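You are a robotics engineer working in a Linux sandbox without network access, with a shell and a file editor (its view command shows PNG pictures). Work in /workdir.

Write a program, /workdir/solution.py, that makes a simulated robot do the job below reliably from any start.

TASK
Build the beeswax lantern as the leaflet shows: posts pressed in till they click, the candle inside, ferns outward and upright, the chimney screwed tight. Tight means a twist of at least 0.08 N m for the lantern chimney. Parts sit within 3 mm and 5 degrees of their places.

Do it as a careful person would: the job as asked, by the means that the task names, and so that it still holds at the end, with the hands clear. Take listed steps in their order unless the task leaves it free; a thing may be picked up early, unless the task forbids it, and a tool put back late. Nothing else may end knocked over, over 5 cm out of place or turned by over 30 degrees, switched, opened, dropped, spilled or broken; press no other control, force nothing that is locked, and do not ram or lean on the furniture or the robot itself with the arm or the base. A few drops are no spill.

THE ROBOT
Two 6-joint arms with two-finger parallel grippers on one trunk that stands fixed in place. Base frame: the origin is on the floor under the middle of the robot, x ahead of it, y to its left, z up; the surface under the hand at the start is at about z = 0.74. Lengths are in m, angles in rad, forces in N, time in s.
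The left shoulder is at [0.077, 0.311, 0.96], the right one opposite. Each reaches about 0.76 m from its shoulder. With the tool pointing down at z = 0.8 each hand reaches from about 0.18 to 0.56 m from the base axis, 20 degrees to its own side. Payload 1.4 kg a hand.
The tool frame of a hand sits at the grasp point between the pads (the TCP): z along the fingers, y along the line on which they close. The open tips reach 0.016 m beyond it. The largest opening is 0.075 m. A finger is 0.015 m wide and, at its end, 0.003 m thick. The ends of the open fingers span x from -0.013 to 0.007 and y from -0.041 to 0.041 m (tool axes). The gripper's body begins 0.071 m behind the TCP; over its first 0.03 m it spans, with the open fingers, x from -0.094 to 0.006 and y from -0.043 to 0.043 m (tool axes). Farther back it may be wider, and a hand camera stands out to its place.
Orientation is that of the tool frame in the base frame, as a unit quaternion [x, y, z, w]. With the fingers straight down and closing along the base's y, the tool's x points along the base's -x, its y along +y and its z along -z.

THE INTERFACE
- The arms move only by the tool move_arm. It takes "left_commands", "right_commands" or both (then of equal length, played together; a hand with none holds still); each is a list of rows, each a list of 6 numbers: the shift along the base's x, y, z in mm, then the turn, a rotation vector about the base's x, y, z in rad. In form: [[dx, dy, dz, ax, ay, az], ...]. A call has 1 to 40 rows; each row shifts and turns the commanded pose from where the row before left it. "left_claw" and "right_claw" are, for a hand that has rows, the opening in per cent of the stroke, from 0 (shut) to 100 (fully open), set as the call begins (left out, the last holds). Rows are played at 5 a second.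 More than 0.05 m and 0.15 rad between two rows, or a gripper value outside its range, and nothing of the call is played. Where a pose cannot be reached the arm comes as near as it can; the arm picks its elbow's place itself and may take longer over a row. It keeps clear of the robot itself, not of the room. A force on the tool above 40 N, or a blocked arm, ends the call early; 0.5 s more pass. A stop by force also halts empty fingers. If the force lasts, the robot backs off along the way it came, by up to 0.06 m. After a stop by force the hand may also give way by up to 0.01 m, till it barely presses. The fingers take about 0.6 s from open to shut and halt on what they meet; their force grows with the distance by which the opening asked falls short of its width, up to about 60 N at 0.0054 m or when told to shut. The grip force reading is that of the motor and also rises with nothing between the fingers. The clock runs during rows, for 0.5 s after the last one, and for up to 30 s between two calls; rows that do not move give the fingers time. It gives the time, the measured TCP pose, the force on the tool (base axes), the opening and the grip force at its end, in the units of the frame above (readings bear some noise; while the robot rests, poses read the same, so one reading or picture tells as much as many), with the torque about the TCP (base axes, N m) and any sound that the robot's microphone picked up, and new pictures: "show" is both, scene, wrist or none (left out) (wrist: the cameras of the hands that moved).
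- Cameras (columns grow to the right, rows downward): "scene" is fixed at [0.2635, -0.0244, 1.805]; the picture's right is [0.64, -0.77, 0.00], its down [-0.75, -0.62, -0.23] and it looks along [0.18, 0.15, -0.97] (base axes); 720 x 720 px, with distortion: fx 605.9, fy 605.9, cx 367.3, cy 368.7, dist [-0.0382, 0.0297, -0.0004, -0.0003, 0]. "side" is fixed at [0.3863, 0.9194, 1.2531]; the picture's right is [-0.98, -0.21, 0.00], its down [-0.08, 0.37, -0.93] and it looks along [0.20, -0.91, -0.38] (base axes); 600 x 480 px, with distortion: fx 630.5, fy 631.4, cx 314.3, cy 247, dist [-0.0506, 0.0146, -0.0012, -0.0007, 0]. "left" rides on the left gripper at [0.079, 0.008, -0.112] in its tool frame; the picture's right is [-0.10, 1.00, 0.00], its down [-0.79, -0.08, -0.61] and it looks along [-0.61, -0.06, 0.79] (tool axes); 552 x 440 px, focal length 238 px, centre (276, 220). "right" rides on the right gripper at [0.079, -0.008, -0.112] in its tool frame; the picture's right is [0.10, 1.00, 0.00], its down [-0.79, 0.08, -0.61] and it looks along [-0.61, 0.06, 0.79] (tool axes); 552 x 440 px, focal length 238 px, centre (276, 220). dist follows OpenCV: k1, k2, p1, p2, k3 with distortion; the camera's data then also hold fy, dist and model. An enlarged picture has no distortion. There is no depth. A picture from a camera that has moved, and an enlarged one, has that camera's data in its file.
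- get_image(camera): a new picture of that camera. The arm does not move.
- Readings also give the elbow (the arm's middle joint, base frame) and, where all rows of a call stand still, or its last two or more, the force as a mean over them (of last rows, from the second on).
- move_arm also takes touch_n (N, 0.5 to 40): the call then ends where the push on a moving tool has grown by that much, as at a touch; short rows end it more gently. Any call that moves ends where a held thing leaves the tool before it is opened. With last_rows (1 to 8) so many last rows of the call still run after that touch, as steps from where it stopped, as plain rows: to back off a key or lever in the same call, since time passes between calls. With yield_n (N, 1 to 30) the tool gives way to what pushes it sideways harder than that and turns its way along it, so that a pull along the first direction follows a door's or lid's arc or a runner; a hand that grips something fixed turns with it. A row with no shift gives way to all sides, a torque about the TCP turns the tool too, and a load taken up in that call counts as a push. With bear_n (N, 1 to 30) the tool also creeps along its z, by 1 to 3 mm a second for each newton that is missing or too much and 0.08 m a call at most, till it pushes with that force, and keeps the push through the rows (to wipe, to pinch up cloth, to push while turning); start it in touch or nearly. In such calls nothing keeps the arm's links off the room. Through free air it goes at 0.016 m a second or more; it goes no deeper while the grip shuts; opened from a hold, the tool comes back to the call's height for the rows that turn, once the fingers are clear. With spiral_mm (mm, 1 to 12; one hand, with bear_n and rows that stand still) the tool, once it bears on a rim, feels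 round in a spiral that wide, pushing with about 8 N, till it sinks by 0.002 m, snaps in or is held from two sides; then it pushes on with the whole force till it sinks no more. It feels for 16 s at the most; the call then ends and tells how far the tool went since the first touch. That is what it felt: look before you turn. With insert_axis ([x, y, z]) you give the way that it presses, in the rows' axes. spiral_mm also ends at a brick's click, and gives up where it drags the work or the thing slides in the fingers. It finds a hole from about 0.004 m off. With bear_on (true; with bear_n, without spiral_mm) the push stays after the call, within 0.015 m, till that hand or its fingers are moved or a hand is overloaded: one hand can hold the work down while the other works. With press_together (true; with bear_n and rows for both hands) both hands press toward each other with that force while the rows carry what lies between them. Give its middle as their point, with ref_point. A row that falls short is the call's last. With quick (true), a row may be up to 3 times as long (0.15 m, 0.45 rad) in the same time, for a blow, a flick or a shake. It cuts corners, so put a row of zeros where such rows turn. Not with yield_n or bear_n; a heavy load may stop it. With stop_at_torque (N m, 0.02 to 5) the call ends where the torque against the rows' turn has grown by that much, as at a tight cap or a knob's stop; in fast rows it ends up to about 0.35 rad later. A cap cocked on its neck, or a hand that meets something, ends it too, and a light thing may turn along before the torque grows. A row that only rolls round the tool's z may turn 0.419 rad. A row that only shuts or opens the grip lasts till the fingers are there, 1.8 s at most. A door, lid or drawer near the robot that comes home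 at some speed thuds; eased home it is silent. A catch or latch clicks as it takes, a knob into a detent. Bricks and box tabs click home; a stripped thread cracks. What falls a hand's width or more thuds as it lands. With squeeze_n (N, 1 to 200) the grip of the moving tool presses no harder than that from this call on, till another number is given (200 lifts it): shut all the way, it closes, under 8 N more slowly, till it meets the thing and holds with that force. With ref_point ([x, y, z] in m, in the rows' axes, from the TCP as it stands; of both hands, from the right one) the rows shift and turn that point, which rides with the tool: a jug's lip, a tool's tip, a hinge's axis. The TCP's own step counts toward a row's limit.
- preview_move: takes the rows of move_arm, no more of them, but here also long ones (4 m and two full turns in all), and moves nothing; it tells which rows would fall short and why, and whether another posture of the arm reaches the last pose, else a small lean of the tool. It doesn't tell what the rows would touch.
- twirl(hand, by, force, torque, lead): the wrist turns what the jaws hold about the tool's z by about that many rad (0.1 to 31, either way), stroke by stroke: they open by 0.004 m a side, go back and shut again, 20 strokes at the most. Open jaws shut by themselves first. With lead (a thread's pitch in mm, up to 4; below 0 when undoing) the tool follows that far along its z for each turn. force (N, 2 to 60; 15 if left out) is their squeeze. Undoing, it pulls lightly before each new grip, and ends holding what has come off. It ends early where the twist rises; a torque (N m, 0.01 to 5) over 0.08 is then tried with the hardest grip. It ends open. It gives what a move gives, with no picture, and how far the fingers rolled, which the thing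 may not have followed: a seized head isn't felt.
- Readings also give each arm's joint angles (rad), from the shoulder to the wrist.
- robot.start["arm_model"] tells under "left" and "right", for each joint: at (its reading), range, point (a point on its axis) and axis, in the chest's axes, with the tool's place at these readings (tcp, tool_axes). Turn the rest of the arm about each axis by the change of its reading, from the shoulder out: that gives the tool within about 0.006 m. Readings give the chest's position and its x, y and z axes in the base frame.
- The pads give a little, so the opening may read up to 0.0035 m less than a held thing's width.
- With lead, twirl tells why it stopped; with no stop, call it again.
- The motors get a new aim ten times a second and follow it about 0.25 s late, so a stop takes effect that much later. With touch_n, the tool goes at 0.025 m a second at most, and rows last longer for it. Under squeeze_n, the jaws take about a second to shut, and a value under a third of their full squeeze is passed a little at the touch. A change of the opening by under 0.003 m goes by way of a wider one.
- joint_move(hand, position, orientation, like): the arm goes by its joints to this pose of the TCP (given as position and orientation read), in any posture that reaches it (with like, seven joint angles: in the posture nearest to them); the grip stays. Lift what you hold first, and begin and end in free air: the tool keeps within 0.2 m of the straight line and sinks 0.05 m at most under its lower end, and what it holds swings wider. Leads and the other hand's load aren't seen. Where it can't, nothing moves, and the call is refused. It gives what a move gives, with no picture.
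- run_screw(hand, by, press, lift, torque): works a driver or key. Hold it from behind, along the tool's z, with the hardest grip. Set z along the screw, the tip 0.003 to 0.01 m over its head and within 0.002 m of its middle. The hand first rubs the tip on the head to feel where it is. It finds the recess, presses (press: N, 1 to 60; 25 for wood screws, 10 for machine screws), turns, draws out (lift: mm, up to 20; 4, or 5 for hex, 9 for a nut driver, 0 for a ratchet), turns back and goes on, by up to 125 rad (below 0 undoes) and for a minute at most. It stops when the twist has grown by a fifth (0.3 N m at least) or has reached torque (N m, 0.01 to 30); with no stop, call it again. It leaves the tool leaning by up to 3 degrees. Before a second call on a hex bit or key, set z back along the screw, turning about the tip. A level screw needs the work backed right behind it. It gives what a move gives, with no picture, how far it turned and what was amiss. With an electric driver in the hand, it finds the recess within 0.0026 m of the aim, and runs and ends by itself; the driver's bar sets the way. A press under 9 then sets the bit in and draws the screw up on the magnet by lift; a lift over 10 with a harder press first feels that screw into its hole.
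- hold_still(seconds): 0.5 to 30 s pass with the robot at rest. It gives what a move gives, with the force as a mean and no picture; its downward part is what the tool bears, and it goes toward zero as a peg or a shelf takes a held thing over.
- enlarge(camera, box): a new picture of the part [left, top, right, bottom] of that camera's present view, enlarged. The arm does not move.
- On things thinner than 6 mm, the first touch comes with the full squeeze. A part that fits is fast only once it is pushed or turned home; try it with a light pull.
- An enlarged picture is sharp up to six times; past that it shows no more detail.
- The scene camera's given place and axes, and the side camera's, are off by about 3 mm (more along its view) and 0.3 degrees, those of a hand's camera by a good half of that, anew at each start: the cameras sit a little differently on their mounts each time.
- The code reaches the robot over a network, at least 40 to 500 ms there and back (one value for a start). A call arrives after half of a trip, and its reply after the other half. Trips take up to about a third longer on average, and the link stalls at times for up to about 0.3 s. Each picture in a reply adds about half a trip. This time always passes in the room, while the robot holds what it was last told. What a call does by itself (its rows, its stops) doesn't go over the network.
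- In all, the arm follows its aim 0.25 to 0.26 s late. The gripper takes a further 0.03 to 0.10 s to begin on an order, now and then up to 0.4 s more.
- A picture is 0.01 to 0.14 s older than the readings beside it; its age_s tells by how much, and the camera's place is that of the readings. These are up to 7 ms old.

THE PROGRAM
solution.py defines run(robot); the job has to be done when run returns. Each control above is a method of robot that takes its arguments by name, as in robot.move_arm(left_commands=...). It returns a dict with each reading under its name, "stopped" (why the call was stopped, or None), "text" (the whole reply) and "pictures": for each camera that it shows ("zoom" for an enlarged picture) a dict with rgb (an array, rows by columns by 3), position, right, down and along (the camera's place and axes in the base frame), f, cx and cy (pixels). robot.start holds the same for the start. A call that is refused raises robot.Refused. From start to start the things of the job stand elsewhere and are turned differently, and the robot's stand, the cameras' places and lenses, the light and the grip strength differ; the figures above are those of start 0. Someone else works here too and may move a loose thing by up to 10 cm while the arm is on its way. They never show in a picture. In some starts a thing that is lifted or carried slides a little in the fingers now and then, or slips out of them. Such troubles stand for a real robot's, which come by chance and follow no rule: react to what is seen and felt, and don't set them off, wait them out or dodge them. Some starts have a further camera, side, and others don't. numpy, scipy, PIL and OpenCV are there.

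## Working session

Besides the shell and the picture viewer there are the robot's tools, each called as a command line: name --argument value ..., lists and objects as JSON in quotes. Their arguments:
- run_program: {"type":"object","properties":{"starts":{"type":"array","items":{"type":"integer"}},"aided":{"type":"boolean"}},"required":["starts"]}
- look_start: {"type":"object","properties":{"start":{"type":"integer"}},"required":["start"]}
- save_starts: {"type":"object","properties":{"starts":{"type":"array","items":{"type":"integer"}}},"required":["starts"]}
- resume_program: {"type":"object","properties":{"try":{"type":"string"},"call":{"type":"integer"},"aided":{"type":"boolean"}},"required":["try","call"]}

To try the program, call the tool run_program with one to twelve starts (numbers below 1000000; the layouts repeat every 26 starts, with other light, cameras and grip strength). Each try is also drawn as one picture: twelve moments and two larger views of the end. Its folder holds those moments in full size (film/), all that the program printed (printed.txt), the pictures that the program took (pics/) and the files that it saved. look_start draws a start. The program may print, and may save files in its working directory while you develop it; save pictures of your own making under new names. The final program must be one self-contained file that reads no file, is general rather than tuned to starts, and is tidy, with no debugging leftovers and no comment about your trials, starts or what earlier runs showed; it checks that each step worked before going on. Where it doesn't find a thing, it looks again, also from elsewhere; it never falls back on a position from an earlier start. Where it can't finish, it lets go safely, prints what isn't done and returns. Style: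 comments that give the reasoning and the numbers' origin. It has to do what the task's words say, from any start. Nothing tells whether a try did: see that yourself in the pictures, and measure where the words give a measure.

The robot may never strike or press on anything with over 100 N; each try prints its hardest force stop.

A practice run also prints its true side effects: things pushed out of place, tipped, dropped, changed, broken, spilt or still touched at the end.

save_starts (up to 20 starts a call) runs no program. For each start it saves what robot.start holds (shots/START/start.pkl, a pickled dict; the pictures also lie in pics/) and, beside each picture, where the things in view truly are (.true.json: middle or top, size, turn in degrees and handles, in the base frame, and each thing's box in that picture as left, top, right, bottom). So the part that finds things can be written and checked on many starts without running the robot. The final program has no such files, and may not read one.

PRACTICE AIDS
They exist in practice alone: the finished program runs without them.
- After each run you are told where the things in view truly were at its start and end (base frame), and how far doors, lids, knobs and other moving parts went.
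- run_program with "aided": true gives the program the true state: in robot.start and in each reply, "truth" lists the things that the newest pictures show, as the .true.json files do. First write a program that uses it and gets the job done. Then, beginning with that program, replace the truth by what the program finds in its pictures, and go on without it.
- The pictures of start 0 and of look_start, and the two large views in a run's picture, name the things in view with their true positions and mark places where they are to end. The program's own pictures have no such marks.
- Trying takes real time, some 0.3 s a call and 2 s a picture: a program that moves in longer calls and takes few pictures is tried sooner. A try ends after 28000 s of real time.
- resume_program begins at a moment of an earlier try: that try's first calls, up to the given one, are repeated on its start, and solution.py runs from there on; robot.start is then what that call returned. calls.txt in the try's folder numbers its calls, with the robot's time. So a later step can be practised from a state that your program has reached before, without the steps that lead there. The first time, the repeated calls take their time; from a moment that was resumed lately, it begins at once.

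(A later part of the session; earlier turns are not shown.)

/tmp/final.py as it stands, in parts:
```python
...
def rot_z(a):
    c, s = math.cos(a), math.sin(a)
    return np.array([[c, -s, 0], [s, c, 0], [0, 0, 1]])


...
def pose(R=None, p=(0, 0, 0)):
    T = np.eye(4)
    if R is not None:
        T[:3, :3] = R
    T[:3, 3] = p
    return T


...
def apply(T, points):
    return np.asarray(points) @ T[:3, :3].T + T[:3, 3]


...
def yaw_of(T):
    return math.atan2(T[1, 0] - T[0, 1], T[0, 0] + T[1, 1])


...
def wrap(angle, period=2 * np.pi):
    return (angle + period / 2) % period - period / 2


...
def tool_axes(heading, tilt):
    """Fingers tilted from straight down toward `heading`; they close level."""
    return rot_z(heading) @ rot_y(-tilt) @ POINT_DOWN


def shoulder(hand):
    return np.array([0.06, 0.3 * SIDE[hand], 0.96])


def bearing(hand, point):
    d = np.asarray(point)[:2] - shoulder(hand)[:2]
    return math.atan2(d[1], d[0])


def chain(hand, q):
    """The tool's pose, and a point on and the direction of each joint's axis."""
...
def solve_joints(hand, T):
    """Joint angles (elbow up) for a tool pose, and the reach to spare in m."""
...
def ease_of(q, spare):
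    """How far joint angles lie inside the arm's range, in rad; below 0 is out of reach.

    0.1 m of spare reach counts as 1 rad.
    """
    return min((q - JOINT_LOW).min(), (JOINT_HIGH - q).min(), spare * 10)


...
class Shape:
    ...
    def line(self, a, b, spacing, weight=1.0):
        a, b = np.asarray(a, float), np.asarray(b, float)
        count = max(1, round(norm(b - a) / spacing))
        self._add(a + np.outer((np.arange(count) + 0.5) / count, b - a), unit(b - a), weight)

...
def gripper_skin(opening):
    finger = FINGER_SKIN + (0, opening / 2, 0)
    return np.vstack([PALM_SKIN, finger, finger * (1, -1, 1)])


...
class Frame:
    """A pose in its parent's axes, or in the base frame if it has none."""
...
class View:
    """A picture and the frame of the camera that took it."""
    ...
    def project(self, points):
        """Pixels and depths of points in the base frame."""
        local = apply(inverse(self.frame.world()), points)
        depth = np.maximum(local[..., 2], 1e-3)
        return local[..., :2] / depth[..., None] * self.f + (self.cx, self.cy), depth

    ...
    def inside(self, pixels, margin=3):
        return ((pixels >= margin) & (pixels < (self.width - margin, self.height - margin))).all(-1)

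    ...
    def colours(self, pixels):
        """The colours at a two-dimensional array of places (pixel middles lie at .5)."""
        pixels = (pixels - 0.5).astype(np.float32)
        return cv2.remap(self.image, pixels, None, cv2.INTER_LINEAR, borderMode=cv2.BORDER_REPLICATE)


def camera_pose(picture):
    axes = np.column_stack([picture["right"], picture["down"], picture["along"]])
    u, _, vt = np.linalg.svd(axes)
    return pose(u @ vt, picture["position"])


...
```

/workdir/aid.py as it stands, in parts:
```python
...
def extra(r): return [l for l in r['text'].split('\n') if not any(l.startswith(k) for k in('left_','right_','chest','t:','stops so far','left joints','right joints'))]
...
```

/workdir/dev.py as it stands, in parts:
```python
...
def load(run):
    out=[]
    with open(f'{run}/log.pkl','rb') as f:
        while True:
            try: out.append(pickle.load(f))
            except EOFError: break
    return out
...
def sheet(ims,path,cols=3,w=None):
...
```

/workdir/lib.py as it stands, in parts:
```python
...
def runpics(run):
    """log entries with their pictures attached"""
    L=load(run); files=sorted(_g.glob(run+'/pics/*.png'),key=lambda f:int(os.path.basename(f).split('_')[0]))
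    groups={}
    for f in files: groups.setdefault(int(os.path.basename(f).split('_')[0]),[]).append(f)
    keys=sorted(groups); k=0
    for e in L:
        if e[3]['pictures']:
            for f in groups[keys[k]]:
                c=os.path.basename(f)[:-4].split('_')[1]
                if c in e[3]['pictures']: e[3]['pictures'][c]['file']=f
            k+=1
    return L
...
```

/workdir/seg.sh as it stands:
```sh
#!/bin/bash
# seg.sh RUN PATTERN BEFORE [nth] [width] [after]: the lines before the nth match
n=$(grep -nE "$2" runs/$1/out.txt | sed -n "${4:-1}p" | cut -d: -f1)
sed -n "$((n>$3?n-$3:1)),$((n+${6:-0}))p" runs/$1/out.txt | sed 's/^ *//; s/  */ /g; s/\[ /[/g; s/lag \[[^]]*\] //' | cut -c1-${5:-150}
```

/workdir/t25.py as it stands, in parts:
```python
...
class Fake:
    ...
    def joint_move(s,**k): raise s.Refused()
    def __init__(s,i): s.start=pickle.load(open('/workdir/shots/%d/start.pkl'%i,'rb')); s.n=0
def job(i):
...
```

```bash
cd /workdir && ./seg.sh 030_start163 "> screw" 0 1 140 100 | cut -c1-120
```

```text
> screw() #588
> reach_for(right,chimney,grip(tilt -0)) #588
> travel(left,[166 527 1020]) #588
#589 l [166.9 527.9 1020.3] F [-0.1 -1.2 -1.7] w 0.0743 0.1 
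> travel(right,[312 -53 992]) #589
#590 r claw 0.066 [310.6 -51.3 991. ] F [-1.8 -1.9 -1. ] w 0.0655 0.2 
> look(right,chimney) #590
fit 190 locate base 0.00/0 roof 0.90/182 candle 0.00/0 chimney 0.82/160 post 0.00/0 pane 0.00/0 | hand [-0.6, 0.3, 0.2, 
#593 r [312.6 -53.6 951.4] F [1.9 2.8 0.7] w 0.0655 0.0 
> look(right,chimney) #593
fit 191 locate base 0.00/0 roof 0.89/174 candle 0.00/0 chimney 0.78/160 post 0.00/0 pane 0.00/0 | hand [-0.0, -0.1, 0.4,
steer True 2 [-0.8 -0. -0.8 -8.8 0.5 1.1]
#598 r [311. -53.3 913.9] F [1.5 -0.2 2.3] w 0.0655 0.1 
#599 r [314.6 -54.5 913.8] F [1.6 1.9 0.7] w 0.0655 0.0 
steer True 1 [0.6 -0.2 0.4 -5.4 4.6 6. ]
> pinch(right,chimney,grip(tilt -0)) #600
#601 r claw 0.000 [313.4 -54.1 913.4] F [0.8 1.3 0.1] w 0.0514 8.4 
#602 r [313. -53.9 912.7] F [-2.6 -0.7 -0.7] w 0.0514 8.7 
#603 r [312.7 -53.4 912.9] F [-1.3 -1.7 0.5] w 0.0513 8.8 
#604 r [311.8 -53.7 912.6] F [-2.4 -0.1 1.5] w 0.0513 8.3 
#605 r [311.4 -53. 912.3] F [-2.2 -1.5 1.2] w 0.0513 8.6 
#606 r [311.3 -52.3 912.9] F [0.1 0.8 0.8] w 0.0513 8.9 
#607 r [311.1 -51.6 912.7] F [2.1 2.3 1.9] w 0.0513 9.0 
#608 r [311. -50.8 912.5] F [2.4 2.1 1.3] w 0.0513 8.3 
#609 r [311.5 -50.4 912.6] F [2.2 2.1 1.8] w 0.0513 8.1 
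#610 r [311.2 -49.6 912.1] F [2. 1.8 1.7] w 0.0513 8.0 
> let_go(right,grip(tilt -0)) #610
#611 r [311.2 -49.6 912.1] F [0.8 1.5 1.3] w 0.0513 7.7 
#612 r claw 0.061 [311.2 -49.6 912.1] F [0.1 -0.3 0.2] w 0.0613 0.2 
#613 r [312.8 -53. 913.8] F [0.7 0.7 0.2] w 0.0613 0.0 
steer True 3 [0.4 -0.1 0.7 -3. 3.4 -12.6]
> pinch(right,chimney,grip(tilt -0)) #616
#617 r claw 0.000 [313.4 -54.7 913.2] F [-0.5 -0.8 -0.2] w 0.051 12.0 
#618 r [313. -54.6 912.9] F [-2.2 -2.2 0. ] w 0.051 12.1 
#619 r [311.9 -54.1 912.6] F [-2. -2.2 0.9] w 0.051 12.2 
#620 r [312. -53.8 912.6] F [-1.9 -2.6 0. ] w 0.051 11.8 
#621 r [310.9 -53.5 912.5] F [-0.7 -0.3 1.7] w 0.051 11.8 
#622 r [311. -52.3 912.6] F [1.9 1.2 4. ] w 0.051 12.3 
#623 r [310.8 -52.1 912.7] F [0.9 2.3 1.8] w 0.051 12.3 
#624 r [310.7 -51.8 912.5] F [1. 2.2 0.4] w 0.051 11.5 
#625 r [310.8 -50.3 913. ] F [3.8 3.4 1.8] w 0.051 12.0 
#626 r [310.6 -50. 912.3] F [3.9 4. 1.4] w 0.051 11.5 
> let_go(right,grip(tilt -0)) #626
#627 r [310.7 -49.9 913. ] F [1.3 1.4 0.3] w 0.051 11.8 
#628 r claw 0.061 [310.6 -49.9 912.3] F [0.8 0.5 0. ] w 0.0609 0.0 
#629 r [313.8 -53.4 913.6] F [2.2 1.9 -0.5] w 0.0609 0.1 
> pinch(right,chimney,grip(tilt -0)) #629
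#630 r claw 0.000 [313.6 -53.6 913.5] F [0.5 1.3 -0.1] w 0.0513 13.5 
#631 r [313.3 -53.7 913.4] F [-2.3 -1.9 0.4] w 0.0513 13.5 
#632 r [312.5 -53. 912.8] F [-2.1 -1. 0. ] w 0.0513 14.0 
#633 r [312. -52.5 912.8] F [-2.4 -2.7 0.9] w 0.0513 13.3 
#634 r [311.6 -52.4 912.7] F [-2.5 -2. 0.5] w 0.0513 13.6 
#635 r [311.5 -52. 913.3] F [2. 2.3 2.7] w 0.0513 14.0 
#636 r [311.1 -51.6 912.8] F [0.2 2.2 1.2] w 0.0513 13.9 
#637 r [311.6 -51.7 912.5] F [0.5 0.8 0.9] w 0.0513 13.8 
#638 r [311.5 -50.5 912.6] F [2.2 1.4 0.5] w 0.0513 13.6 
#639 r [312.2 -50.3 913.1] F [2.6 2.2 1.1] w 0.0513 14.0 
> let_go(right,grip(tilt -0)) #639
#640 r [311.6 -50.3 913.2] F [0.7 1.1 0.2] w 0.0513 13.9 
#641 r claw 0.061 [311.6 -50.3 913.2] F [-0.2 -0.9 0.6] w 0.0617 0.1 
#642 r [313.4 -52.7 914.1] F [2.2 2.5 0.5] w 0.0617 0.0 
steer True 2 [-0.2 0.4 0.8 -6.6 5.4 8.4]
> pinch(right,chimney,grip(tilt -0)) #644
#645 r claw 0.000 [313.8 -53.1 914.6] F [0.9 1.4 -0.5] w 0.0501 11.5 
#646 r [312.9 -53.5 913.3] F [-1.5 -2.1 1.4] w 0.0501 12.2 
#647 r [312.7 -52.9 913.7] F [-0.9 -0.4 1.3] w 0.0501 11.8 
#648 r [312.8 -52.8 913.7] F [-1.4 -2.6 0.9] w 0.0501 11.9 
#649 r [312. -52.8 913.3] F [-1.5 -1.3 0.5] w 0.0501 12.0 
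#650 r [311.6 -51.7 913.3] F [2.1 1.7 3.9] w 0.0501 11.5 
#651 r [311.8 -51.5 913.7] F [2.3 1.6 1.3] w 0.0497 11.6 
#652 r [311.5 -50.6 913.8] F [4.4 4.4 2.5] w 0.05 12.0 
#653 r [311.8 -50.3 913.4] F [1.8 2.5 2.1] w 0.0499 11.8 
#654 r [312.2 -50.3 913.8] F [1.5 1.4 0.5] w 0.0499 11.9 
> let_go(right,grip(tilt -0)) #654
#655 r [312. -50. 913.9] F [0.4 0.4 0.3] w 0.0499 12.1 
#656 r claw 0.061 [312. -50. 913.9] F [-0.9 0.2 0.4] w 0.0612 0.0 
#657 r [312.9 -52.6 913.5] F [1.5 1.3 0. ] w 0.0612 0.0 
steer True 2 [-0.6 0.1 0.6 -2.9 2. 10.4]
> pinch(right,chimney,grip(tilt -0)) #659
#660 r claw 0.000 [312.9 -54.1 913.7] F [-0.3 0.4 -0.4] w 0.0516 12.6 
#661 r [313. -54. 913.5] F [-2. -2.7 0.9] w 0.0516 12.3 
#662 r [312.3 -53.1 913.8] F [-1.9 -1.5 -0.3] w 0.0516 12.1 
#663 r [312.1 -53.2 913.1] F [-0.7 1.2 2. ] w 0.0511 12.6 
#664 r [312.1 -52.8 913.4] F [-1.9 -1.9 0.6] w 0.0511 11.9 
#665 r [311.2 -52.2 912.8] F [-0.4 -1.2 1.3] w 0.0511 12.1 
#666 r [311.4 -51.9 912.9] F [-1.6 0. 0. ] w 0.0512 12.2 
#667 r [311.5 -50.9 913.2] F [1.9 2. 2.1] w 0.0514 12.2 
#668 r [311.6 -50.4 913.3] F [4.3 4.7 1.9] w 0.0517 13.1 
#669 r [312.2 -50. 913.3] F [1.5 0.8 1. ] w 0.0515 12.6 
> let_go(right,grip(tilt -0)) #669
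#670 r [311.6 -50.1 912.7] F [-1.1 -0.2 -0.6] w 0.0515 12.2 
#671 r claw 0.061 [311.5 -50. 912.8] F [-0.8 -0.8 -0.5] w 0.0613 0.0 
#672 r [312.6 -53. 912.2] F [2.3 1.3 0.2] w 0.0613 0.1 
steer True 5 [0.3 -0.6 0.4 0.9 -1.3 -4.1]
> pinch(right,chimney,grip(tilt -0)) #677
#678 r claw 0.000 [313.6 -53.1 913.3] F [0.1 -0.1 2.4] w 0.0507 13.3 
#679 r [312.8 -53.7 913. ] F [-1.6 -2. 1.5] w 0.0507 12.8 
#680 r [312.7 -53.5 913.1] F [-3.4 -1.4 0.3] w 0.0507 13.2 
#681 r [312.2 -53.3 912.8] F [-2.5 -0.6 0.3] w 0.0507 13.1 
#682 r [311.7 -53.2 912.8] F [-1.5 -0.1 1.1] w 0.0507 13.3 
#683 r [311.5 -52.4 913.4] F [1.5 2.1 3.8] w 0.0507 13.2 
```

```bash
cd /workdir && ./seg.sh 030_start163 "chimney is not where" 14 1 170 3; python3 - <<'EOF'
from dev import *
for r in ('030_start163','030_start160'):
    L=load('runs/'+r); out=[]
    on=False
    for n,name,kw,q,_ in L:
        if kw.get('squeeze_n')==10: on=True; out.append('\n%d:'%n)
        if on and name=='move_arm' and 'right_commands' in kw:
            if 'right_claw' in kw and kw['right_claw']>10: on=False; continue
            out.append('%.2f'%q['right_torque'][2])
    print(r,' '.join(out))
EOF
```

```text
#711 r [312.9 -53.1 913.4] F [-1.7 -1.9 0.2] w 0.0516 10.5 
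> let_go(right,grip(tilt -0)) #711
#712 r [313.1 -53.1 913.4] F [0.2 0.1 0.3] w 0.0516 11.3 
#713 r claw 0.061 [312.7 -53.5 912.9] F [1.3 0.8 0.4] w 0.0608 0.1 
#714 r [312. -53.8 954.9] F [-0.8 -0.1 -1.4] w 0.0608 0.2 
> inspect(left,chimney) #714
> vantage(left,[314 -51 909],.,chimney,.) #714
> travel(left,[217 83 1003]) #714
#715 l claw 0.075 [216.2 83.1 1005.1] F [1.1 0.3 1.5] w 0.0743 0.0 
= True
> look(left,chimney) #715
fit 192 locate base 0.00/0 roof 0.85/223 candle 0.00/0 chimney 0.23/164 post 0.63/84 pane 0.00/0 | hand [-0.5, -0.1, -0.1, -0.7, 2.5, 0.1] base [0.0, 0.2, -0.1, 0.9, -2.3
fit 193 locate base 0.00/0 roof 0.85/223 candle 0.00/0 chimney 0.23/164 post 0.63/84 pane 0.00/0 | hand [-0.5, -0.1, -0.1, -0.7, 2.5, 0.1] base [0.0, 0.2, -0.1, 0.9, -2.3
fit 194 locate base 0.00/0 roof 0.86/223 candle 0.00/0 chimney 0.24/164 post 0.64/84 pane 0.00/0 | hand [-0.3, -0.0, -0.1, -0.2, 1.8, 0.3] base [0.2, 0.4, -0.1, 1.5, -3.2
!! TROUBLE the chimney is not where it was
!! TROUBLE the chimney is not where it was
!! TROUBLE the chimney is not where it was
> withdraw(left) #717
030_start163 
601: 0.02 0.06 0.02 0.07 0.03 0.03 0.03 0.02 0.05 0.04 -0.01 
617: 0.00 0.05 0.06 0.04 0.04 0.05 0.05 0.06 0.06 0.09 0.03 
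630: -0.07 0.05 0.04 0.06 0.02 0.07 0.02 0.01 0.04 0.01 0.05 
645: 0.00 0.05 0.06 0.04 0.03 0.05 0.06 0.03 0.02 0.03 0.04 
660: 0.00 0.05 0.06 0.03 0.06 0.04 0.03 0.04 0.03 0.05 0.01 
678: -0.02 0.03 -0.01 0.06 0.06 0.06 0.01 0.05 0.05 0.05 0.01 
691: 0.00 0.05 0.06 0.04 0.04 0.03 0.05 0.07 0.11 0.15 0.12 0.15 0.17 0.14 0.18 0.16 0.04 
710: -0.02 0.28 0.04 
732: -0.05 0.27 0.26 0.22 0.20 0.18 0.16 0.08 0.38 0.04 
767: 0.01 0.29 0.08
030_start160 
1069: -0.03 0.02 0.02 0.04 0.01 0.04 0.01 0.02 0.05 0.03 -0.03 
1085: -0.01 0.05 0.04 0.08 0.06 0.04 0.04 0.02 0.06 0.07 0.03 
1099: 0.02 0.07 -0.01 0.06 0.03 0.02 0.03 0.08 0.07 0.12 0.01 
1114: -0.03 0.04 0.05 0.00 0.03 0.03 0.05 0.05 0.02 0.03 0.03 
1128: 0.03 0.01 0.04 0.06 0.00 0.05 0.04 0.02 0.06 0.05 0.01 
1144: 0.00 0.03 0.00 0.01 0.01 0.03 0.02 0.03 0.03 0.06 0.02 
1157: 0.03 0.05 0.04 0.04 0.04 0.06 0.04 0.08 0.15 0.14 0.14 0.15 0.17 0.22 0.19 0.18 0.03 
1177: 0.01 0.25 0.29 0.00 
1201: -0.01 0.51 0.03 
1223: 0.02 0.52 0.03 
1248: 0.00 0.29 -0.01 
1272: -0.01 0.36 0.03
```

```bash
cd /workdir && ./seg.sh 030_start162 "> mount_roof" 0 1 230 40; grep -n "stopped" runs/030_start162/out.txt | cut -c1-330 | head -5
```

```text
> mount_roof() #609
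> drag(roof,.,[705 226 748]) #609
> reach_for(left,roof,grip(tilt 46)) #609
> travel(right,[166 -527 1020]) #609
#610 r [166.9 -524.1 1021.5] F [0.6 -1.1 1.1] w 0.0138 0.0 
> travel(left,[677 227 818]) #610
#611 l claw 0.050 [676.7 227.8 818.3] F [-3. 0.7 0. ] w 0.05 0.1 
> look(left,roof) #611
fit 196 locate roof 0.94/444 | hand [-0.3, -0.1, -0.3, 0.2, -0.6, 0.1] roof [-1.1, 3.1, -8.3, 5.1, -16.0, 4.7]
#614 l [701.7 228.4 778.6] F [-6.7 0.8 0.9] w 0.05 0.0 
> look(left,roof) #614
fit 197 locate roof 0.92/426 | roof [-0.2, -0.4, 0.1, -0.4, -0.2, -1.3]
steer True 3 [0.9 -0. 0.8 -3.7 3.2 -2.1]
#620 l [701.5 229.3 765.8] F [-3.7 0.5 1.9] w 0.05 0.1 
steer False 4 [-4.2 0.4 -0.4 1.9 -21.6 1.1]
#625 l [701.1 228.8 763.3] F [0.3 -1.2 7.9] w 0.05 0.1 
#627 l [658.1 236.9 758.4] F [-0.7 0.6 -0.2] w 0.05 0.1 ['stopped in row 11 (left hand): the arm was blocked (hand on something outside); the commanded pose is now the measured one']
> let_go(left,grip(tilt 46)) #627
#628 l [658.3 236.8 759. ] F [-0.8 -0.3 -0.3] w 0.05 0.0 
#629 l claw 0.050 [658.3 236.8 759. ] F [-1.2 0. 0.1] w 0.05 0.1 
#630 l [657.1 236.9 775. ] F [3. -1.3 -1.8] w 0.05 0.0 
> withdraw(left) #630
#631 l [656.1 238.3 791.5] F [0.6 0.3 -1.7] w 0.05 0.0 
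> look(left,roof) #631
fit 198 locate roof 0.20/414 | hand [0.3, -0.0, 0.2, -1.7, 1.0, 1.8] roof [-3.8, -0.8, 0.1, -1.2, -3.6, -1.1]
fit 199 locate roof 0.38/413 | hand [2.7, -0.2, 1.4, 0.7, 10.9, -1.4] roof [20.2, 13.5, 0.6, 9.8, -1.6, -82.5]
fit 200 locate roof 0.38/413 | hand [2.7, -0.2, 1.4, 0.7, 10.9, -1.4] roof [20.2, 13.5, 0.6, 9.8, -1.6, -82.5]
!! TROUBLE the roof is not where it was
!! TROUBLE the roof is not where it was
!! TROUBLE the roof is not where it was
> withdraw(left) #633
> withdraw(right) #633
> survey() #633
> travel(left,[166 527 1020]) #633
#634 l [167.9 526. 1022.4] F [1.5 0.9 0.8] w 0.05 0.0 
MATCH base 0.85 [317 -37 740] -91
MATCH roof 0.16 [699 237 737] -62
MATCH chimney 0.55 [591 -142 740] -90
MATCH pane holder 0.92 [473 -387 740] -79
MATCH post holder 0.84 [472 198 740] -69
MATCH roof rest 0.91 [601 258 740] -90
827:      #627 l  [658.1 236.9 758.4] lag [-2  0  0  4  1  0] F [-0.7  0.6 -0.2] w 0.05 0.1 ['stopped in row 11 (left hand): the arm was blocked (hand on something outside); the commanded pose is now the measured one']
868:      #652 l  [663.9 238.  756.8] lag [0 0 0 3 0 2] F [-2.3 -0.1  0.9] w 0.05 0.1 ['stopped in row 9 (left hand): the force on the tool passed its limit at 40 N (the readings are from after the stop); the commanded pose is now the measured one']
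869:      #654 l  [663.9 236.1 758.3] lag [-1  0  0 13  0  0] F [-2.7 -0.6  0.7] w 0.05 0.3 ['stopped in row 7 (left hand): the arm was blocked (hand on something outside); the commanded pose is now the measured one']
870:      #656 l  [648.4 208.1 759.4] lag [ 0  0  2 -2  0  0] F [ 1.6 -0.4 -1.1] w 0.05 0.0 ['stopped in row 7 (left hand): the arm was blocked (hand on something outside); the commanded pose is now the measured one']
912:      #681 l  [668.1 225.  757.4] lag [0 0 0 9 0 2] F [-1.3  0.5  0.3] w 0.0499 0.0 ['stopped in row 11 (left hand): the arm was blocked (hand on something outside); the commanded pose is now the measured one']
```

```bash
cd /workdir && ./seg.sh 030_start176 "stopped on its way" 8 1 330 2;  ./seg.sh 030_start176 "CHECKPOINT 4" 0 1 330 40
```

```text
> look(left,base) #10
fit 1 locate base 0.76/456 | hand [-2.2, 4.7, 2.8, -17.5, 33.0, 0.3] base [-0.6, -1.4, -0.0, 0.2, -0.2, -11.2]
> travel(left,[166 527 1020]) #12
#13 l [165.8 527. 1021.4] F [1. 0.8 0.7] w 0.0751 0.0 
> inspect(right,base) #13
> vantage(right,[612 91 753],.,base,.) #13
> travel(right,[538 39 848]) #13
#15 r claw 0.075 [10.5 -554.5 1013.4] F [-0.3 0.1 0.2] w 0.0748 0.1 ['the right forearm leant on something, up to 22 N', 'stopped in row 4 (right hand): the arm was blocked; the commanded pose is now the measured one']
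!! TROUBLE the right hand was stopped on its way
!! TROUBLE the right hand was stopped on its way
!! TROUBLE the right hand was stopped on its way
CHECKPOINT 4 250 01:27:28
> attempt(.) #250
> mount_post() #250
> mount(post,.,0.012,(0.0006,0.0006,0.0015,0.012,0.012,0.02),(4,7,10,14,18)) #250
> fetch(post,.,.,0.04) #250
> take(left,post,grip(tilt 13)) #250
> reach_for(left,post,grip(tilt 13)) #250
> travel(right,[166 -527 1020]) #250
#251 r [167.4 -527.2 1016. ] F [0.1 0.9 -0.6] w 0.0749 0.2 
> travel(left,[487 287 938]) #251
#252 l claw 0.032 [486.7 289.2 936.6] F [4.5 -0.6 -0.1] w 0.0321 0.1 
> look(left,post) #252
fit 64 locate post holder 0.97/108 post 0.88/463 | hand [0.2, 0.2, 1.7, -0.0, 0.5, 0.6] post holder [0.3, -0.2, 0.3, 0.2, -0.4, 3.6] post [-0.6, 0.4, 0.2, 4.4, 3.3, 9.9] post [-0.0, 0.3, -0.1, 3.9, -0.1, -16.1]
#255 l [493.6 288.2 901. ] F [0.3 0.2 0.1] w 0.0321 0.0 
> look(left,post) #255
fit 65 locate post holder 0.97/108 post 0.87/470 | hand [-0.0, -0.1, -0.3, 0.8, -0.4, 0.1] post holder [-0.4, 0.0, -0.1, -0.6, 1.0, 3.1] post [-0.3, 0.1, 0.1, -0.4, 0.2, 10.7] post [-0.0, 0.2, -0.1, 0.9, -0.7, -1.3]
#258 l [494.4 288.7 857.1] F [0.8 0.1 1.5] w 0.0321 0.0 
> pinch(left,post,grip(tilt 13)) #258
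#259 l claw 0.000 [494.3 288.8 856.3] F [-1.2 -0.4 1.5] w 0.0174 51.8 
#260 l [493.4 288.3 881.9] F [-0.5 0.1 -1.4] w 0.0174 52.1 
= (left,.)
> insert(left,.,0.012,(0.0006,0.0006,0.0015,0.012,0.012,0.02),0.028) #260
> travel(left,[339 -103 912]) #260
#262 l [336.9 -101.2 910.3] F [-2.9 2.9 -0.9] w 0.0174 51.9 
> vantage(right,[339 -102 775],.,.,.,0.75) #262
> travel(right,[131 -46 997]) #262
#263 r claw 0.075 [224.1 -581.9 1136.9] F [0.3 0.4 0.1] w 0.0749 0.1 ['stopped in row 15 (right hand): the force on the tool passed its limit at 40 N (the readings are from after the stop); the commanded pose is now the measured one']
!! TROUBLE the right hand was stopped on its way
!! TROUBLE the right hand was stopped on its way
!! TROUBLE the right hand was stopped on its way
!! TROUBLE the right hand was stopped on its way
!! TROUBLE the right hand was stopped on its way
> withdraw(left) #263
> withdraw(right) #263
> survey() #263
> travel(left,[166 527 1020]) #263
#264 l [166.2 528.2 1024.8] F [0. 1.2 1.1] w 0.0173 51.7 
> travel(right,[166 -527 1020]) #264
#265 r [161.3 -533.6 1025.4] F [0.5 -1.8 0.6] w 0.0749 0.0 
MATCH base 0.75 [393 -56 749] -94
MATCH roof 0.76 [684 327 744] -90
```

```bash
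cd /workdir && ls runs/030_start176/film | head -20; ls runs/030_start176/pics | head -20; python3 - <<'EOF'
from dev import *
import glob
f=sorted(glob.glob('runs/030_start176/pics/*scene.png'))
print(len(f),f[:4])
sheet([f[0],f[1],f[2],f[-1]],'v/a.jpg',2,720)
EOF
```

```text
00_0s.png
01_70s.png
02_124s.png
03_152s.png
04_200s.png
05_250s.png
06_303s.png
07_381s.png
08_473s.png
09_555s.png
10_649s.png
11_760s.png
000_left.json
000_left.png
000_right.json
000_right.png
000_scene.json
000_scene.png
000_side.json
000_side.png
006_scene.json
006_scene.png
007_side.json
007_side.png
012_scene.json
012_scene.png
015_left.json
015_left.png
016_zoom.json
016_zoom.png
027_scene.json
027_scene.png
11 ['runs/030_start176/pics/000_scene.png', 'runs/030_start176/pics/006_scene.png', 'runs/030_start176/pics/012_scene.png', 'runs/030_start176/pics/027_scene.png']
```

View /workdir/v/a.jpg

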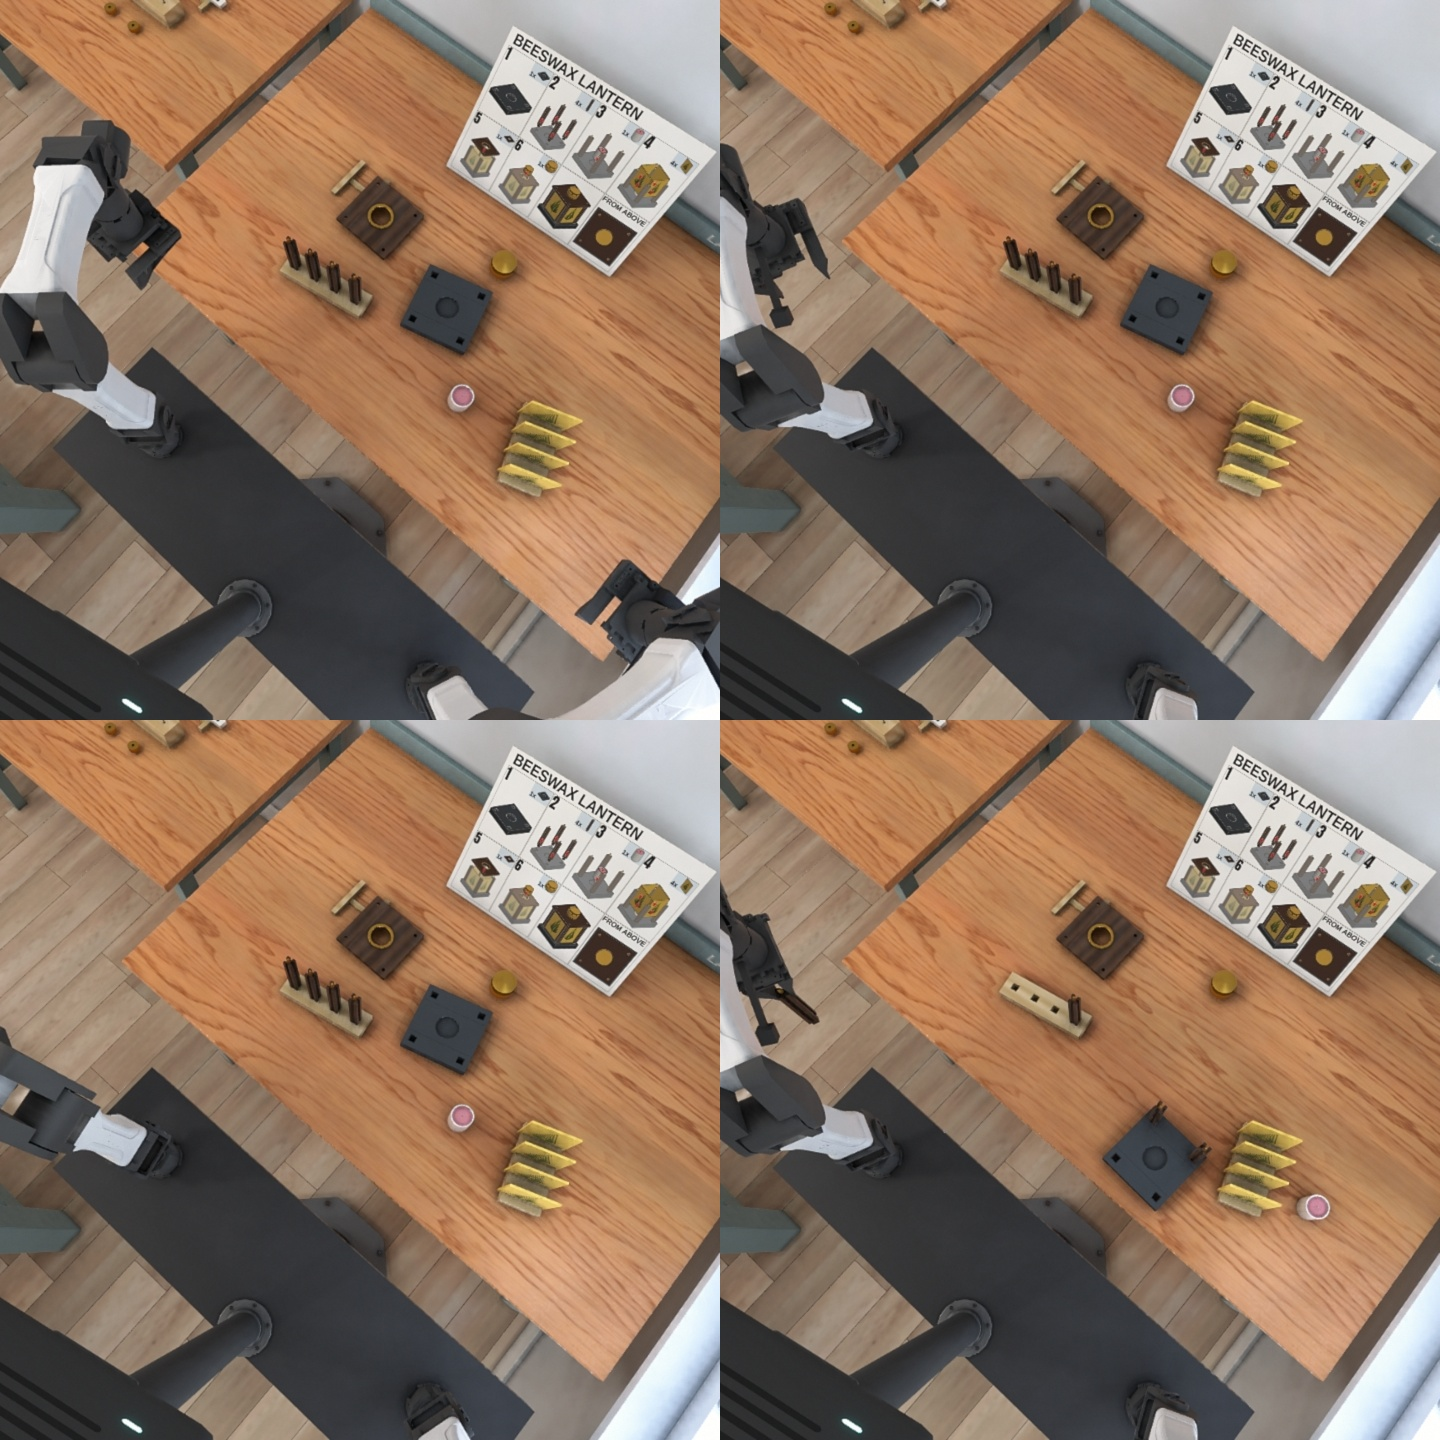

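```bash
cd /workdir && cat > t27.py <<'EOF'
from lib import *
ims=[]
G=0.006
P=np.stack(np.meshgrid(np.arange(1.1,-0.1,-G),np.arange(1.0,-1.0,-G),indexing='ij'),-1)
for i in range(26):
    p=pickle.load(open('shots/%d/start.pkl'%i,'rb'))['pictures']['scene']; v=View(p,Frame(camera_pose(p)))
    px,d=v.project(np.dstack([P,np.full(P.shape[:2],TABLE)]))
    im=(v.colours(px)*v.inside(px)[...,None]).astype(np.uint8)[:,:,::-1].copy()
    for y in (-0.6,-0.7,0.6): cv2.line(im,(int((1-y)/G),0),(int((1-y)/G),199),(255,0,0),1)
    cv2.putText(im,str(i),(3,20),0,0.7,(255,255,255),2)
    ims.append(im)
sheet(ims,'v/a.jpg',5)
EOF
python3 t27.py; python3 - <<'EOF'
from lib import *
for q in load('runs/030_start176'):
    if 'stopped in' in q[3].get('text','') and 'right_joint angles' in q[3]:
        j=np.delete(q[3]['right_joint angles'],2); T,P,_=chain('right',j); sk=apply(T,gripper_skin(0.075))
        print(q[0],P[2:5].round(2).tolist(),sk[:,1].min().round(3))
EOF
```

```text
14 [[0.06, -0.31, 1.22], [0.01, -0.55, 1.26], [0.01, -0.57, 1.19]] -0.644
16 [[0.06, -0.31, 1.22], [0.03, -0.56, 1.26], [0.03, -0.57, 1.19]] -0.64
18 [[0.06, -0.31, 1.22], [0.05, -0.55, 1.26], [0.05, -0.57, 1.19]] -0.634
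65 [[0.06, -0.29, 1.22], [0.16, -0.52, 1.26], [0.17, -0.53, 1.19]] -0.616
80 [[0.06, -0.29, 1.22], [0.16, -0.52, 1.26], [0.17, -0.53, 1.19]] -0.616
263 [[0.09, -0.36, 1.22], [0.19, -0.54, 1.36], [0.2, -0.56, 1.29]] -0.657
268 [[0.08, -0.34, 1.22], [0.17, -0.53, 1.35], [0.18, -0.55, 1.28]] -0.645
273 [[0.08, -0.34, 1.22], [0.18, -0.53, 1.35], [0.19, -0.55, 1.28]] -0.645
278 [[0.08, -0.34, 1.22], [0.18, -0.54, 1.34], [0.19, -0.56, 1.27]] -0.646
283 [[0.08, -0.35, 1.22], [0.18, -0.54, 1.35], [0.19, -0.56, 1.28]] -0.646
```

View /workdir/v/a.jpg

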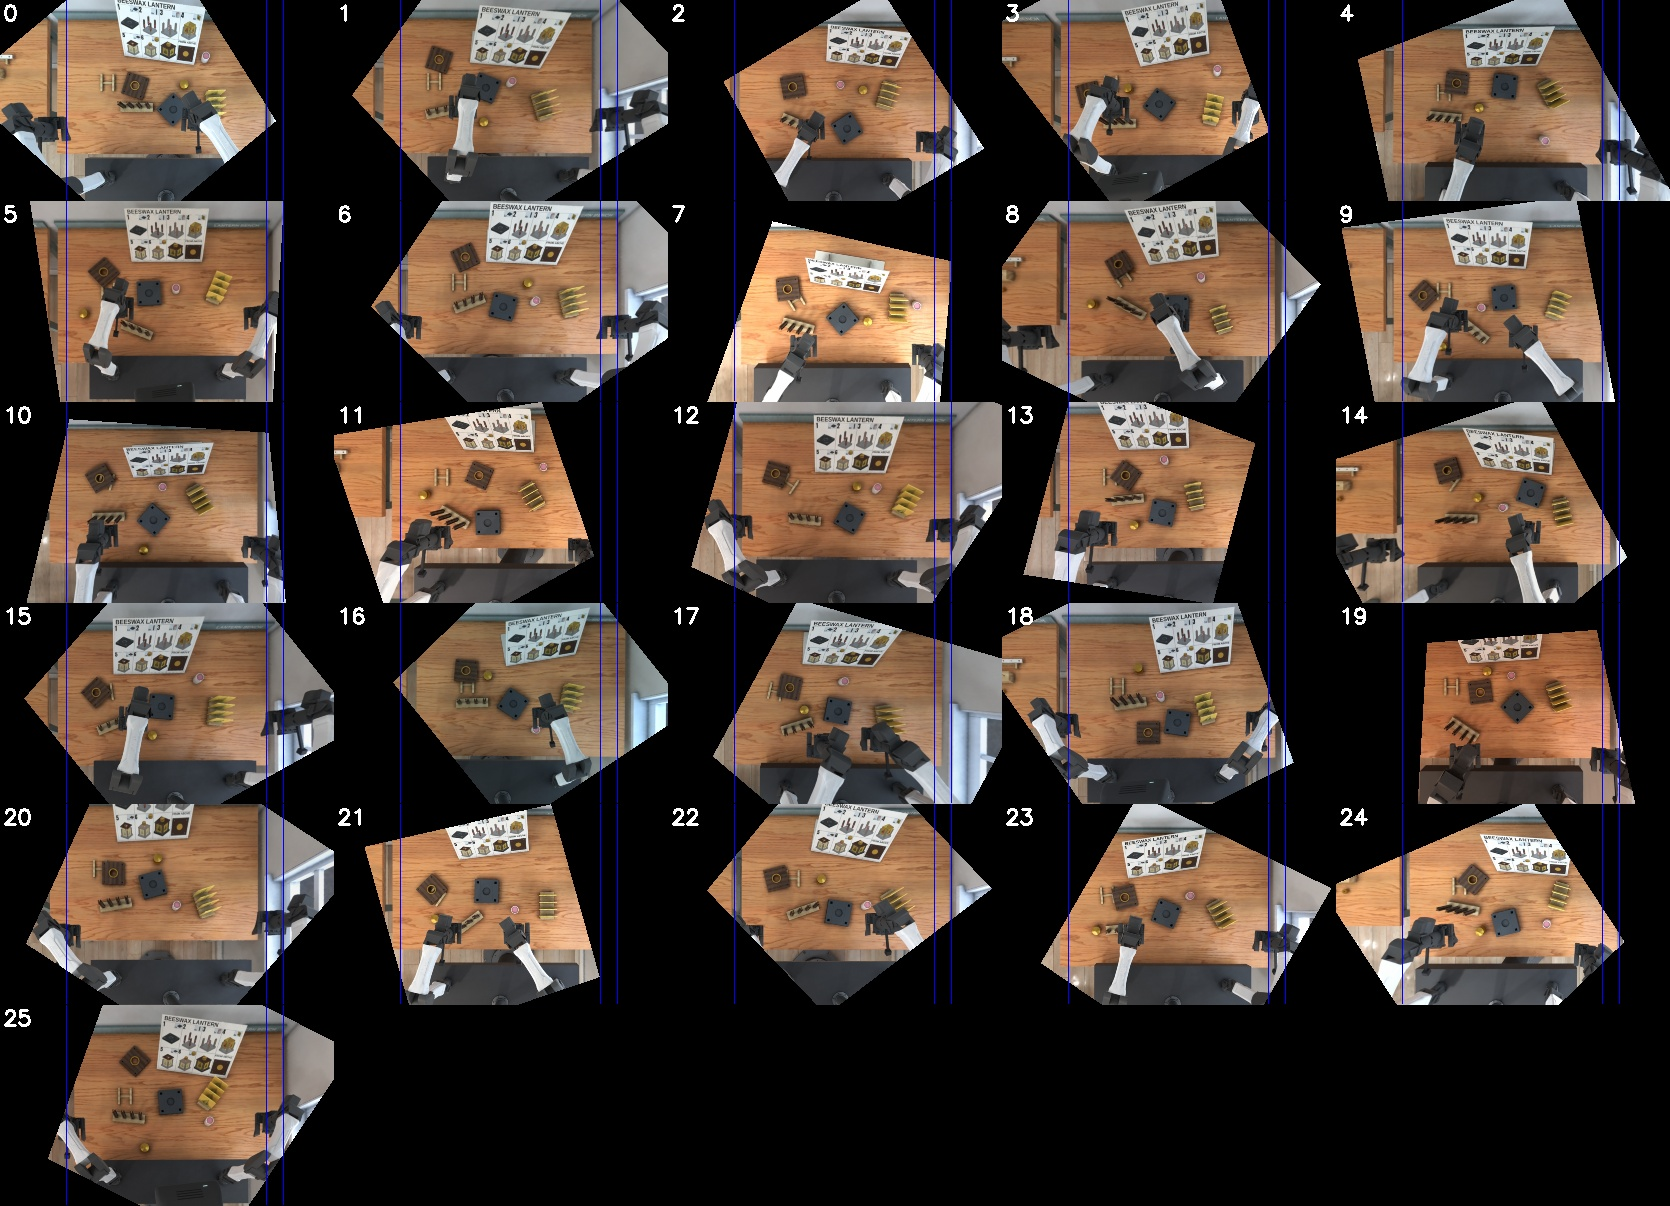

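```bash
cd /workdir && for r in 030_start160 030_start176 030_start163 030_start162; do echo == $r; awk '/> drag\(base/{on=1} /> survey|CHECKPOINT 2/{on=0} on && (/> reach_for|> pinch/ || p){print} /> pinch/{p=1} /TROUBLE|let_go/{p=0}' runs/$r/out.txt | grep -v "pinch" | sed 's/^ *//; s/  */ /g; s/\[ /[/g; s/lag \[[^]]*\] //' | cut -c1-190 | head -26; done
```

```text
== 030_start160
> reach_for(right,base,grip(tilt 36)) #14
#25 r claw 0.000 [550.3 -10.2 777. ] F [-0.2 -0.7 2.9] w 0.0474 49.3 
!! TROUBLE the base slipped out of the fingers
> reach_for(right,base,grip(tilt 24)) #30
#44 r claw 0.000 [532.4 -12.3 783.1] F [-3.6 -2.2 1.3] w 0.0477 49.0 
!! TROUBLE the base slipped out of the fingers
> reach_for(right,base,grip(tilt 24)) #49
#59 r claw 0.000 [504.1 -17.1 781.3] F [-1.3 -0.6 2.4] w 0.0474 49.3 
!! TROUBLE the base slipped out of the fingers
> reach_for(right,base,grip(tilt 12)) #64
#75 r claw 0.000 [474.5 -17.9 783.5] F [-2.9 -1.7 0.9] w 0.0482 50.0 
!! TROUBLE the base slipped out of the fingers
> reach_for(left,base,grip(tilt 12)) #81
#93 l claw 0.000 [295.9 -32.7 786.8] F [0. -1.3 2.3] w 0.0487 48.7 
#94 l [270.4 -38.7 788.1] F [11.4 1.2 3.9] w 0.0485 46.9 
#95 l [264.9 -42.3 787.7] F [9.1 4.1 4.7] w 0.0485 46.1 
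> let_go(left,grip(tilt 12)) #95
== 030_start176
> reach_for(left,base,grip(tilt 24)) #48
#64 l claw 0.000 [594.2 134.5 778.7] F [2.4 -0.2 3.6] w 0.0463 50.8 
!! TROUBLE the base slipped out of the fingers
> reach_for(left,base,grip(tilt 24)) #69
#79 l claw 0.000 [563.6 110.2 780.9] F [-1.5 1.3 2.5] w 0.0473 52.1 
!! TROUBLE the base slipped out of the fingers
> reach_for(left,base,grip(tilt 12)) #84
#95 l claw 0.000 [527.6 79.6 786.3] F [1.1 0.3 1.8] w 0.0493 51.0 
#96 l [397.4 -15.4 786.6] F [9.2 2.6 3.1] w 0.0486 45.6 
#97 l [388.1 -13.4 786.9] F [9.7 0.7 3.3] w 0.0486 45.4 
> let_go(left,grip(tilt 12)) #97
== 030_start163
> reach_for(left,base,grip(tilt 12)) #14
#25 l claw 0.000 [360.3 -78.3 777.7] F [-0.7 0.8 0.9] w 0.0487 57.9 
#26 l [267.9 -53. 779.5] F [8.7 -2.8 1.9] w 0.0483 55.6 
#27 l [262.3 -44.7 779.8] F [7.1 -7.2 2.4] w 0.0482 54.8 
> let_go(left,grip(tilt 12)) #27
== 030_start162
> reach_for(right,base,grip(tilt 12)) #14
#24 r claw 0.000 [409. 6.1 778.5] F [1. 0.2 2.3] w 0.0483 50.4 
#25 r [272. -39. 779.6] F [9.2 2.5 1.7] w 0.0473 44.3 
#26 r [266. -45.5 779.6] F [8.7 6.5 3.1] w 0.0472 43.4 
> let_go(right,grip(tilt 12)) #26
```

```bash
cd /workdir && python3 - <<'EOF'
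from lib import *
for r,ns in (('030_start160',(24,25,26,44,45,60,76)),('030_start176',(65,))):
    L=load('runs/'+r)
    for n,name,kw,q,_ in L:
        if n in ns:
            h='left' if 'left_commands' in kw else 'right'
            print(n,name,len(kw.get(h+'_commands',[])),q[h+'_position'],q[h+'_gripper_width'],q[h+'_wrist_force'],[l[:260] for l in extra(q)] if 'extra' in globals() else [l[:260] for l in q['text'].split('\n') if not l.startswith(('left_','right_','chest','t:'))])
            if n in (26,): print(np.array(kw[h+'_commands'])[:12])
EOF
```

```text
24 move_arm 2 [0.5447, -0.0056, 0.7805] 0.061 [2.7, 2.3, 3.1] ["right joints allow a turn about the tool's z of: [2.967, -1.047]"]
25 move_arm 6 [0.5441, -0.0047, 0.781] 0.0474 [-0.2, -0.7, 2.9] ["right joints allow a turn about the tool's z of: [2.967, -1.047]"]
26 move_arm 40 [0.498, -0.0055, 0.7879] 0.0 [1.9, -0.1, 0.0] ["right joints allow a turn about the tool's z of: [2.967, -1.047]", 'stopped in row 12 (right hand): the held thing left the tool; the commanded pose is now the measured one']
[[-16.1     -4.9     -6.8     -0.018    0.0657   0.0096]
 [-21.5     -0.5     -4.8     -0.0124   0.0644   0.0041]
 [-20.3     -2.9     -3.9     -0.0137   0.0637  -0.0006]
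 [-20.3     -3.2     -3.      -0.0146   0.0637  -0.0012]
 [ -5.1     -1.1      0.2      0.0001   0.0001   0.0021]
 [ -5.1     -1.       0.2      0.0001   0.0002   0.0021]
 [ -5.1     -1.1      0.2      0.0001   0.0001   0.0022]
 [ -5.1     -1.       0.2      0.0001   0.0001   0.0021]
 [ -5.      -1.       0.2      0.0002   0.0001   0.0022]
 [ -5.1     -1.       0.2      0.0001   0.       0.0021]
 [ -5.      -1.1      0.2      0.0001   0.0001   0.0022]
 [ -5.      -1.       0.2      0.0002  -0.       0.0022]]
44 move_arm 6 [0.5271, -0.0066, 0.7802] 0.0477 [-3.6, -2.2, 1.3] ["right joints allow a turn about the tool's z of: [2.967, -1.047]"]
45 move_arm 40 [0.4563, -0.0101, 0.782] 0.0 [0.7, -0.2, -0.9] ["right joints allow a turn about the tool's z of: [2.967, -1.222]", 'stopped in row 15 (right hand): the held thing left the tool; the commanded pose is now the measured one']
60 move_arm 40 [0.435, -0.0131, 0.7838] 0.0 [-1.4, -0.5, -1.1] ["right joints allow a turn about the tool's z of: [2.967, -1.222]", 'stopped in row 15 (right hand): the held thing left the tool; the commanded pose is now the measured one']
76 move_arm 40 [0.2875, -0.0292, 0.7808] 0.0471 [9.8, 2.1, 2.4] ["right joints allow a turn about the tool's z of: [2.793, -0.175]"]
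65 move_arm 40 [0.5316, 0.0921, 0.7882] 0.0 [-1.1, 0.8, 0.1] ["left joints allow a turn about the tool's z of: [2.618, -1.571]", 'stops so far: 3', 'stopped in row 16 (left hand): the held thing left the tool; the commanded pose is now the measured one']
```

```bash
cd /workdir && cat > t28.py <<'EOF'
from t25 import *
for i in range(26):
    j=job(i); r=j.all('roof')[0]; print(i,round(norm((r.T[:3,3]-shoulder('left'))[:2]),3),round(r.T[2,3],3),round(wrap(yaw_of(r.T)-bearing('left',r.T[:3,3]),np.pi/2)/DEG),end=' | ')
print()
for roll in (0,30,60,90,110):
    out=[]
    for tilt in (40,45,50,55,60,65,70):
        R=tool_axes(0,tilt*DEG)@rot_z(roll*DEG)
        best=None
        for d in np.arange(0.6,0.85,0.002):
          for h in np.arange(-0.3,0.3,0.05):
            tip=shoulder('left')*(1,1,0)+rot_z(h)@(d,0,0)+(0,0,0.744)
            T=pose(R,tip-R@(-0.003,0,0.016)); q,sp=solve_joints('left',T)
            if ease_of(q,sp)>0.04: best=(d,apply(T,PALM_SKIN)[:,2].min()-TABLE)
        out.append('%d: %.3f %4.0f'%(tilt,best[0],best[1]*1000) if best else '-')
    print(roll,' | '.join(out))
EOF
python3 t28.py
```

```text
0 0.538 0.74 -6 | 1 0.678 0.74 -24 | 2 0.516 0.752 17 | 3 0.52 0.74 -7 | 4 0.551 0.748 -4 | 5 0.609 0.748 36 | 6 0.695 0.74 31 | 7 0.526 0.748 10 | 8 0.662 0.75 33 | 9 0.5 0.746 24 | 10 0.587 0.752 20 | 11 0.628 0.74 -7 | 12 0.612 0.748 -21 | 13 0.603 0.748 -31 | 14 0.634 0.75 15 | 15 0.516 0.75 28 | 16 0.629 0.748 4 | 17 0.534 0.748 -8 | 18 0.321 0.74 34 | 19 0.539 0.74 25 | 20 0.614 0.748 -2 | 21 0.54 0.752 33 | 22 0.593 0.748 9 | 23 0.486 0.746 17 | 24 0.596 0.748 -27 | 25 0.71 0.74 -34 | 
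0 40: 0.664   36 | 45: 0.684   23 | 50: 0.700   10 | 55: 0.716   -4 | 60: 0.730  -19 | 65: 0.742  -34 | 70: 0.750  -49
30 40: 0.670   37 | 45: 0.688   25 | 50: 0.706   12 | 55: 0.720   -1 | 60: 0.734  -16 | 65: 0.744  -31 | 70: 0.752  -45
60 40: 0.686   43 | 45: 0.702   35 | 50: 0.718   27 | 55: 0.730   18 | 60: 0.742    8 | 65: 0.750   -4 | 70: 0.758  -16
90 40: 0.702   42 | 45: 0.716   34 | 50: 0.730   26 | 55: 0.742   18 | 60: 0.750    9 | 65: 0.756    1 | 70: 0.760   -8
110 40: 0.710   24 | 45: 0.724   14 | 50: 0.736    4 | 55: 0.746   -5 | 60: 0.754  -15 | 65: 0.760  -25 | 70: 0.762  -34
```

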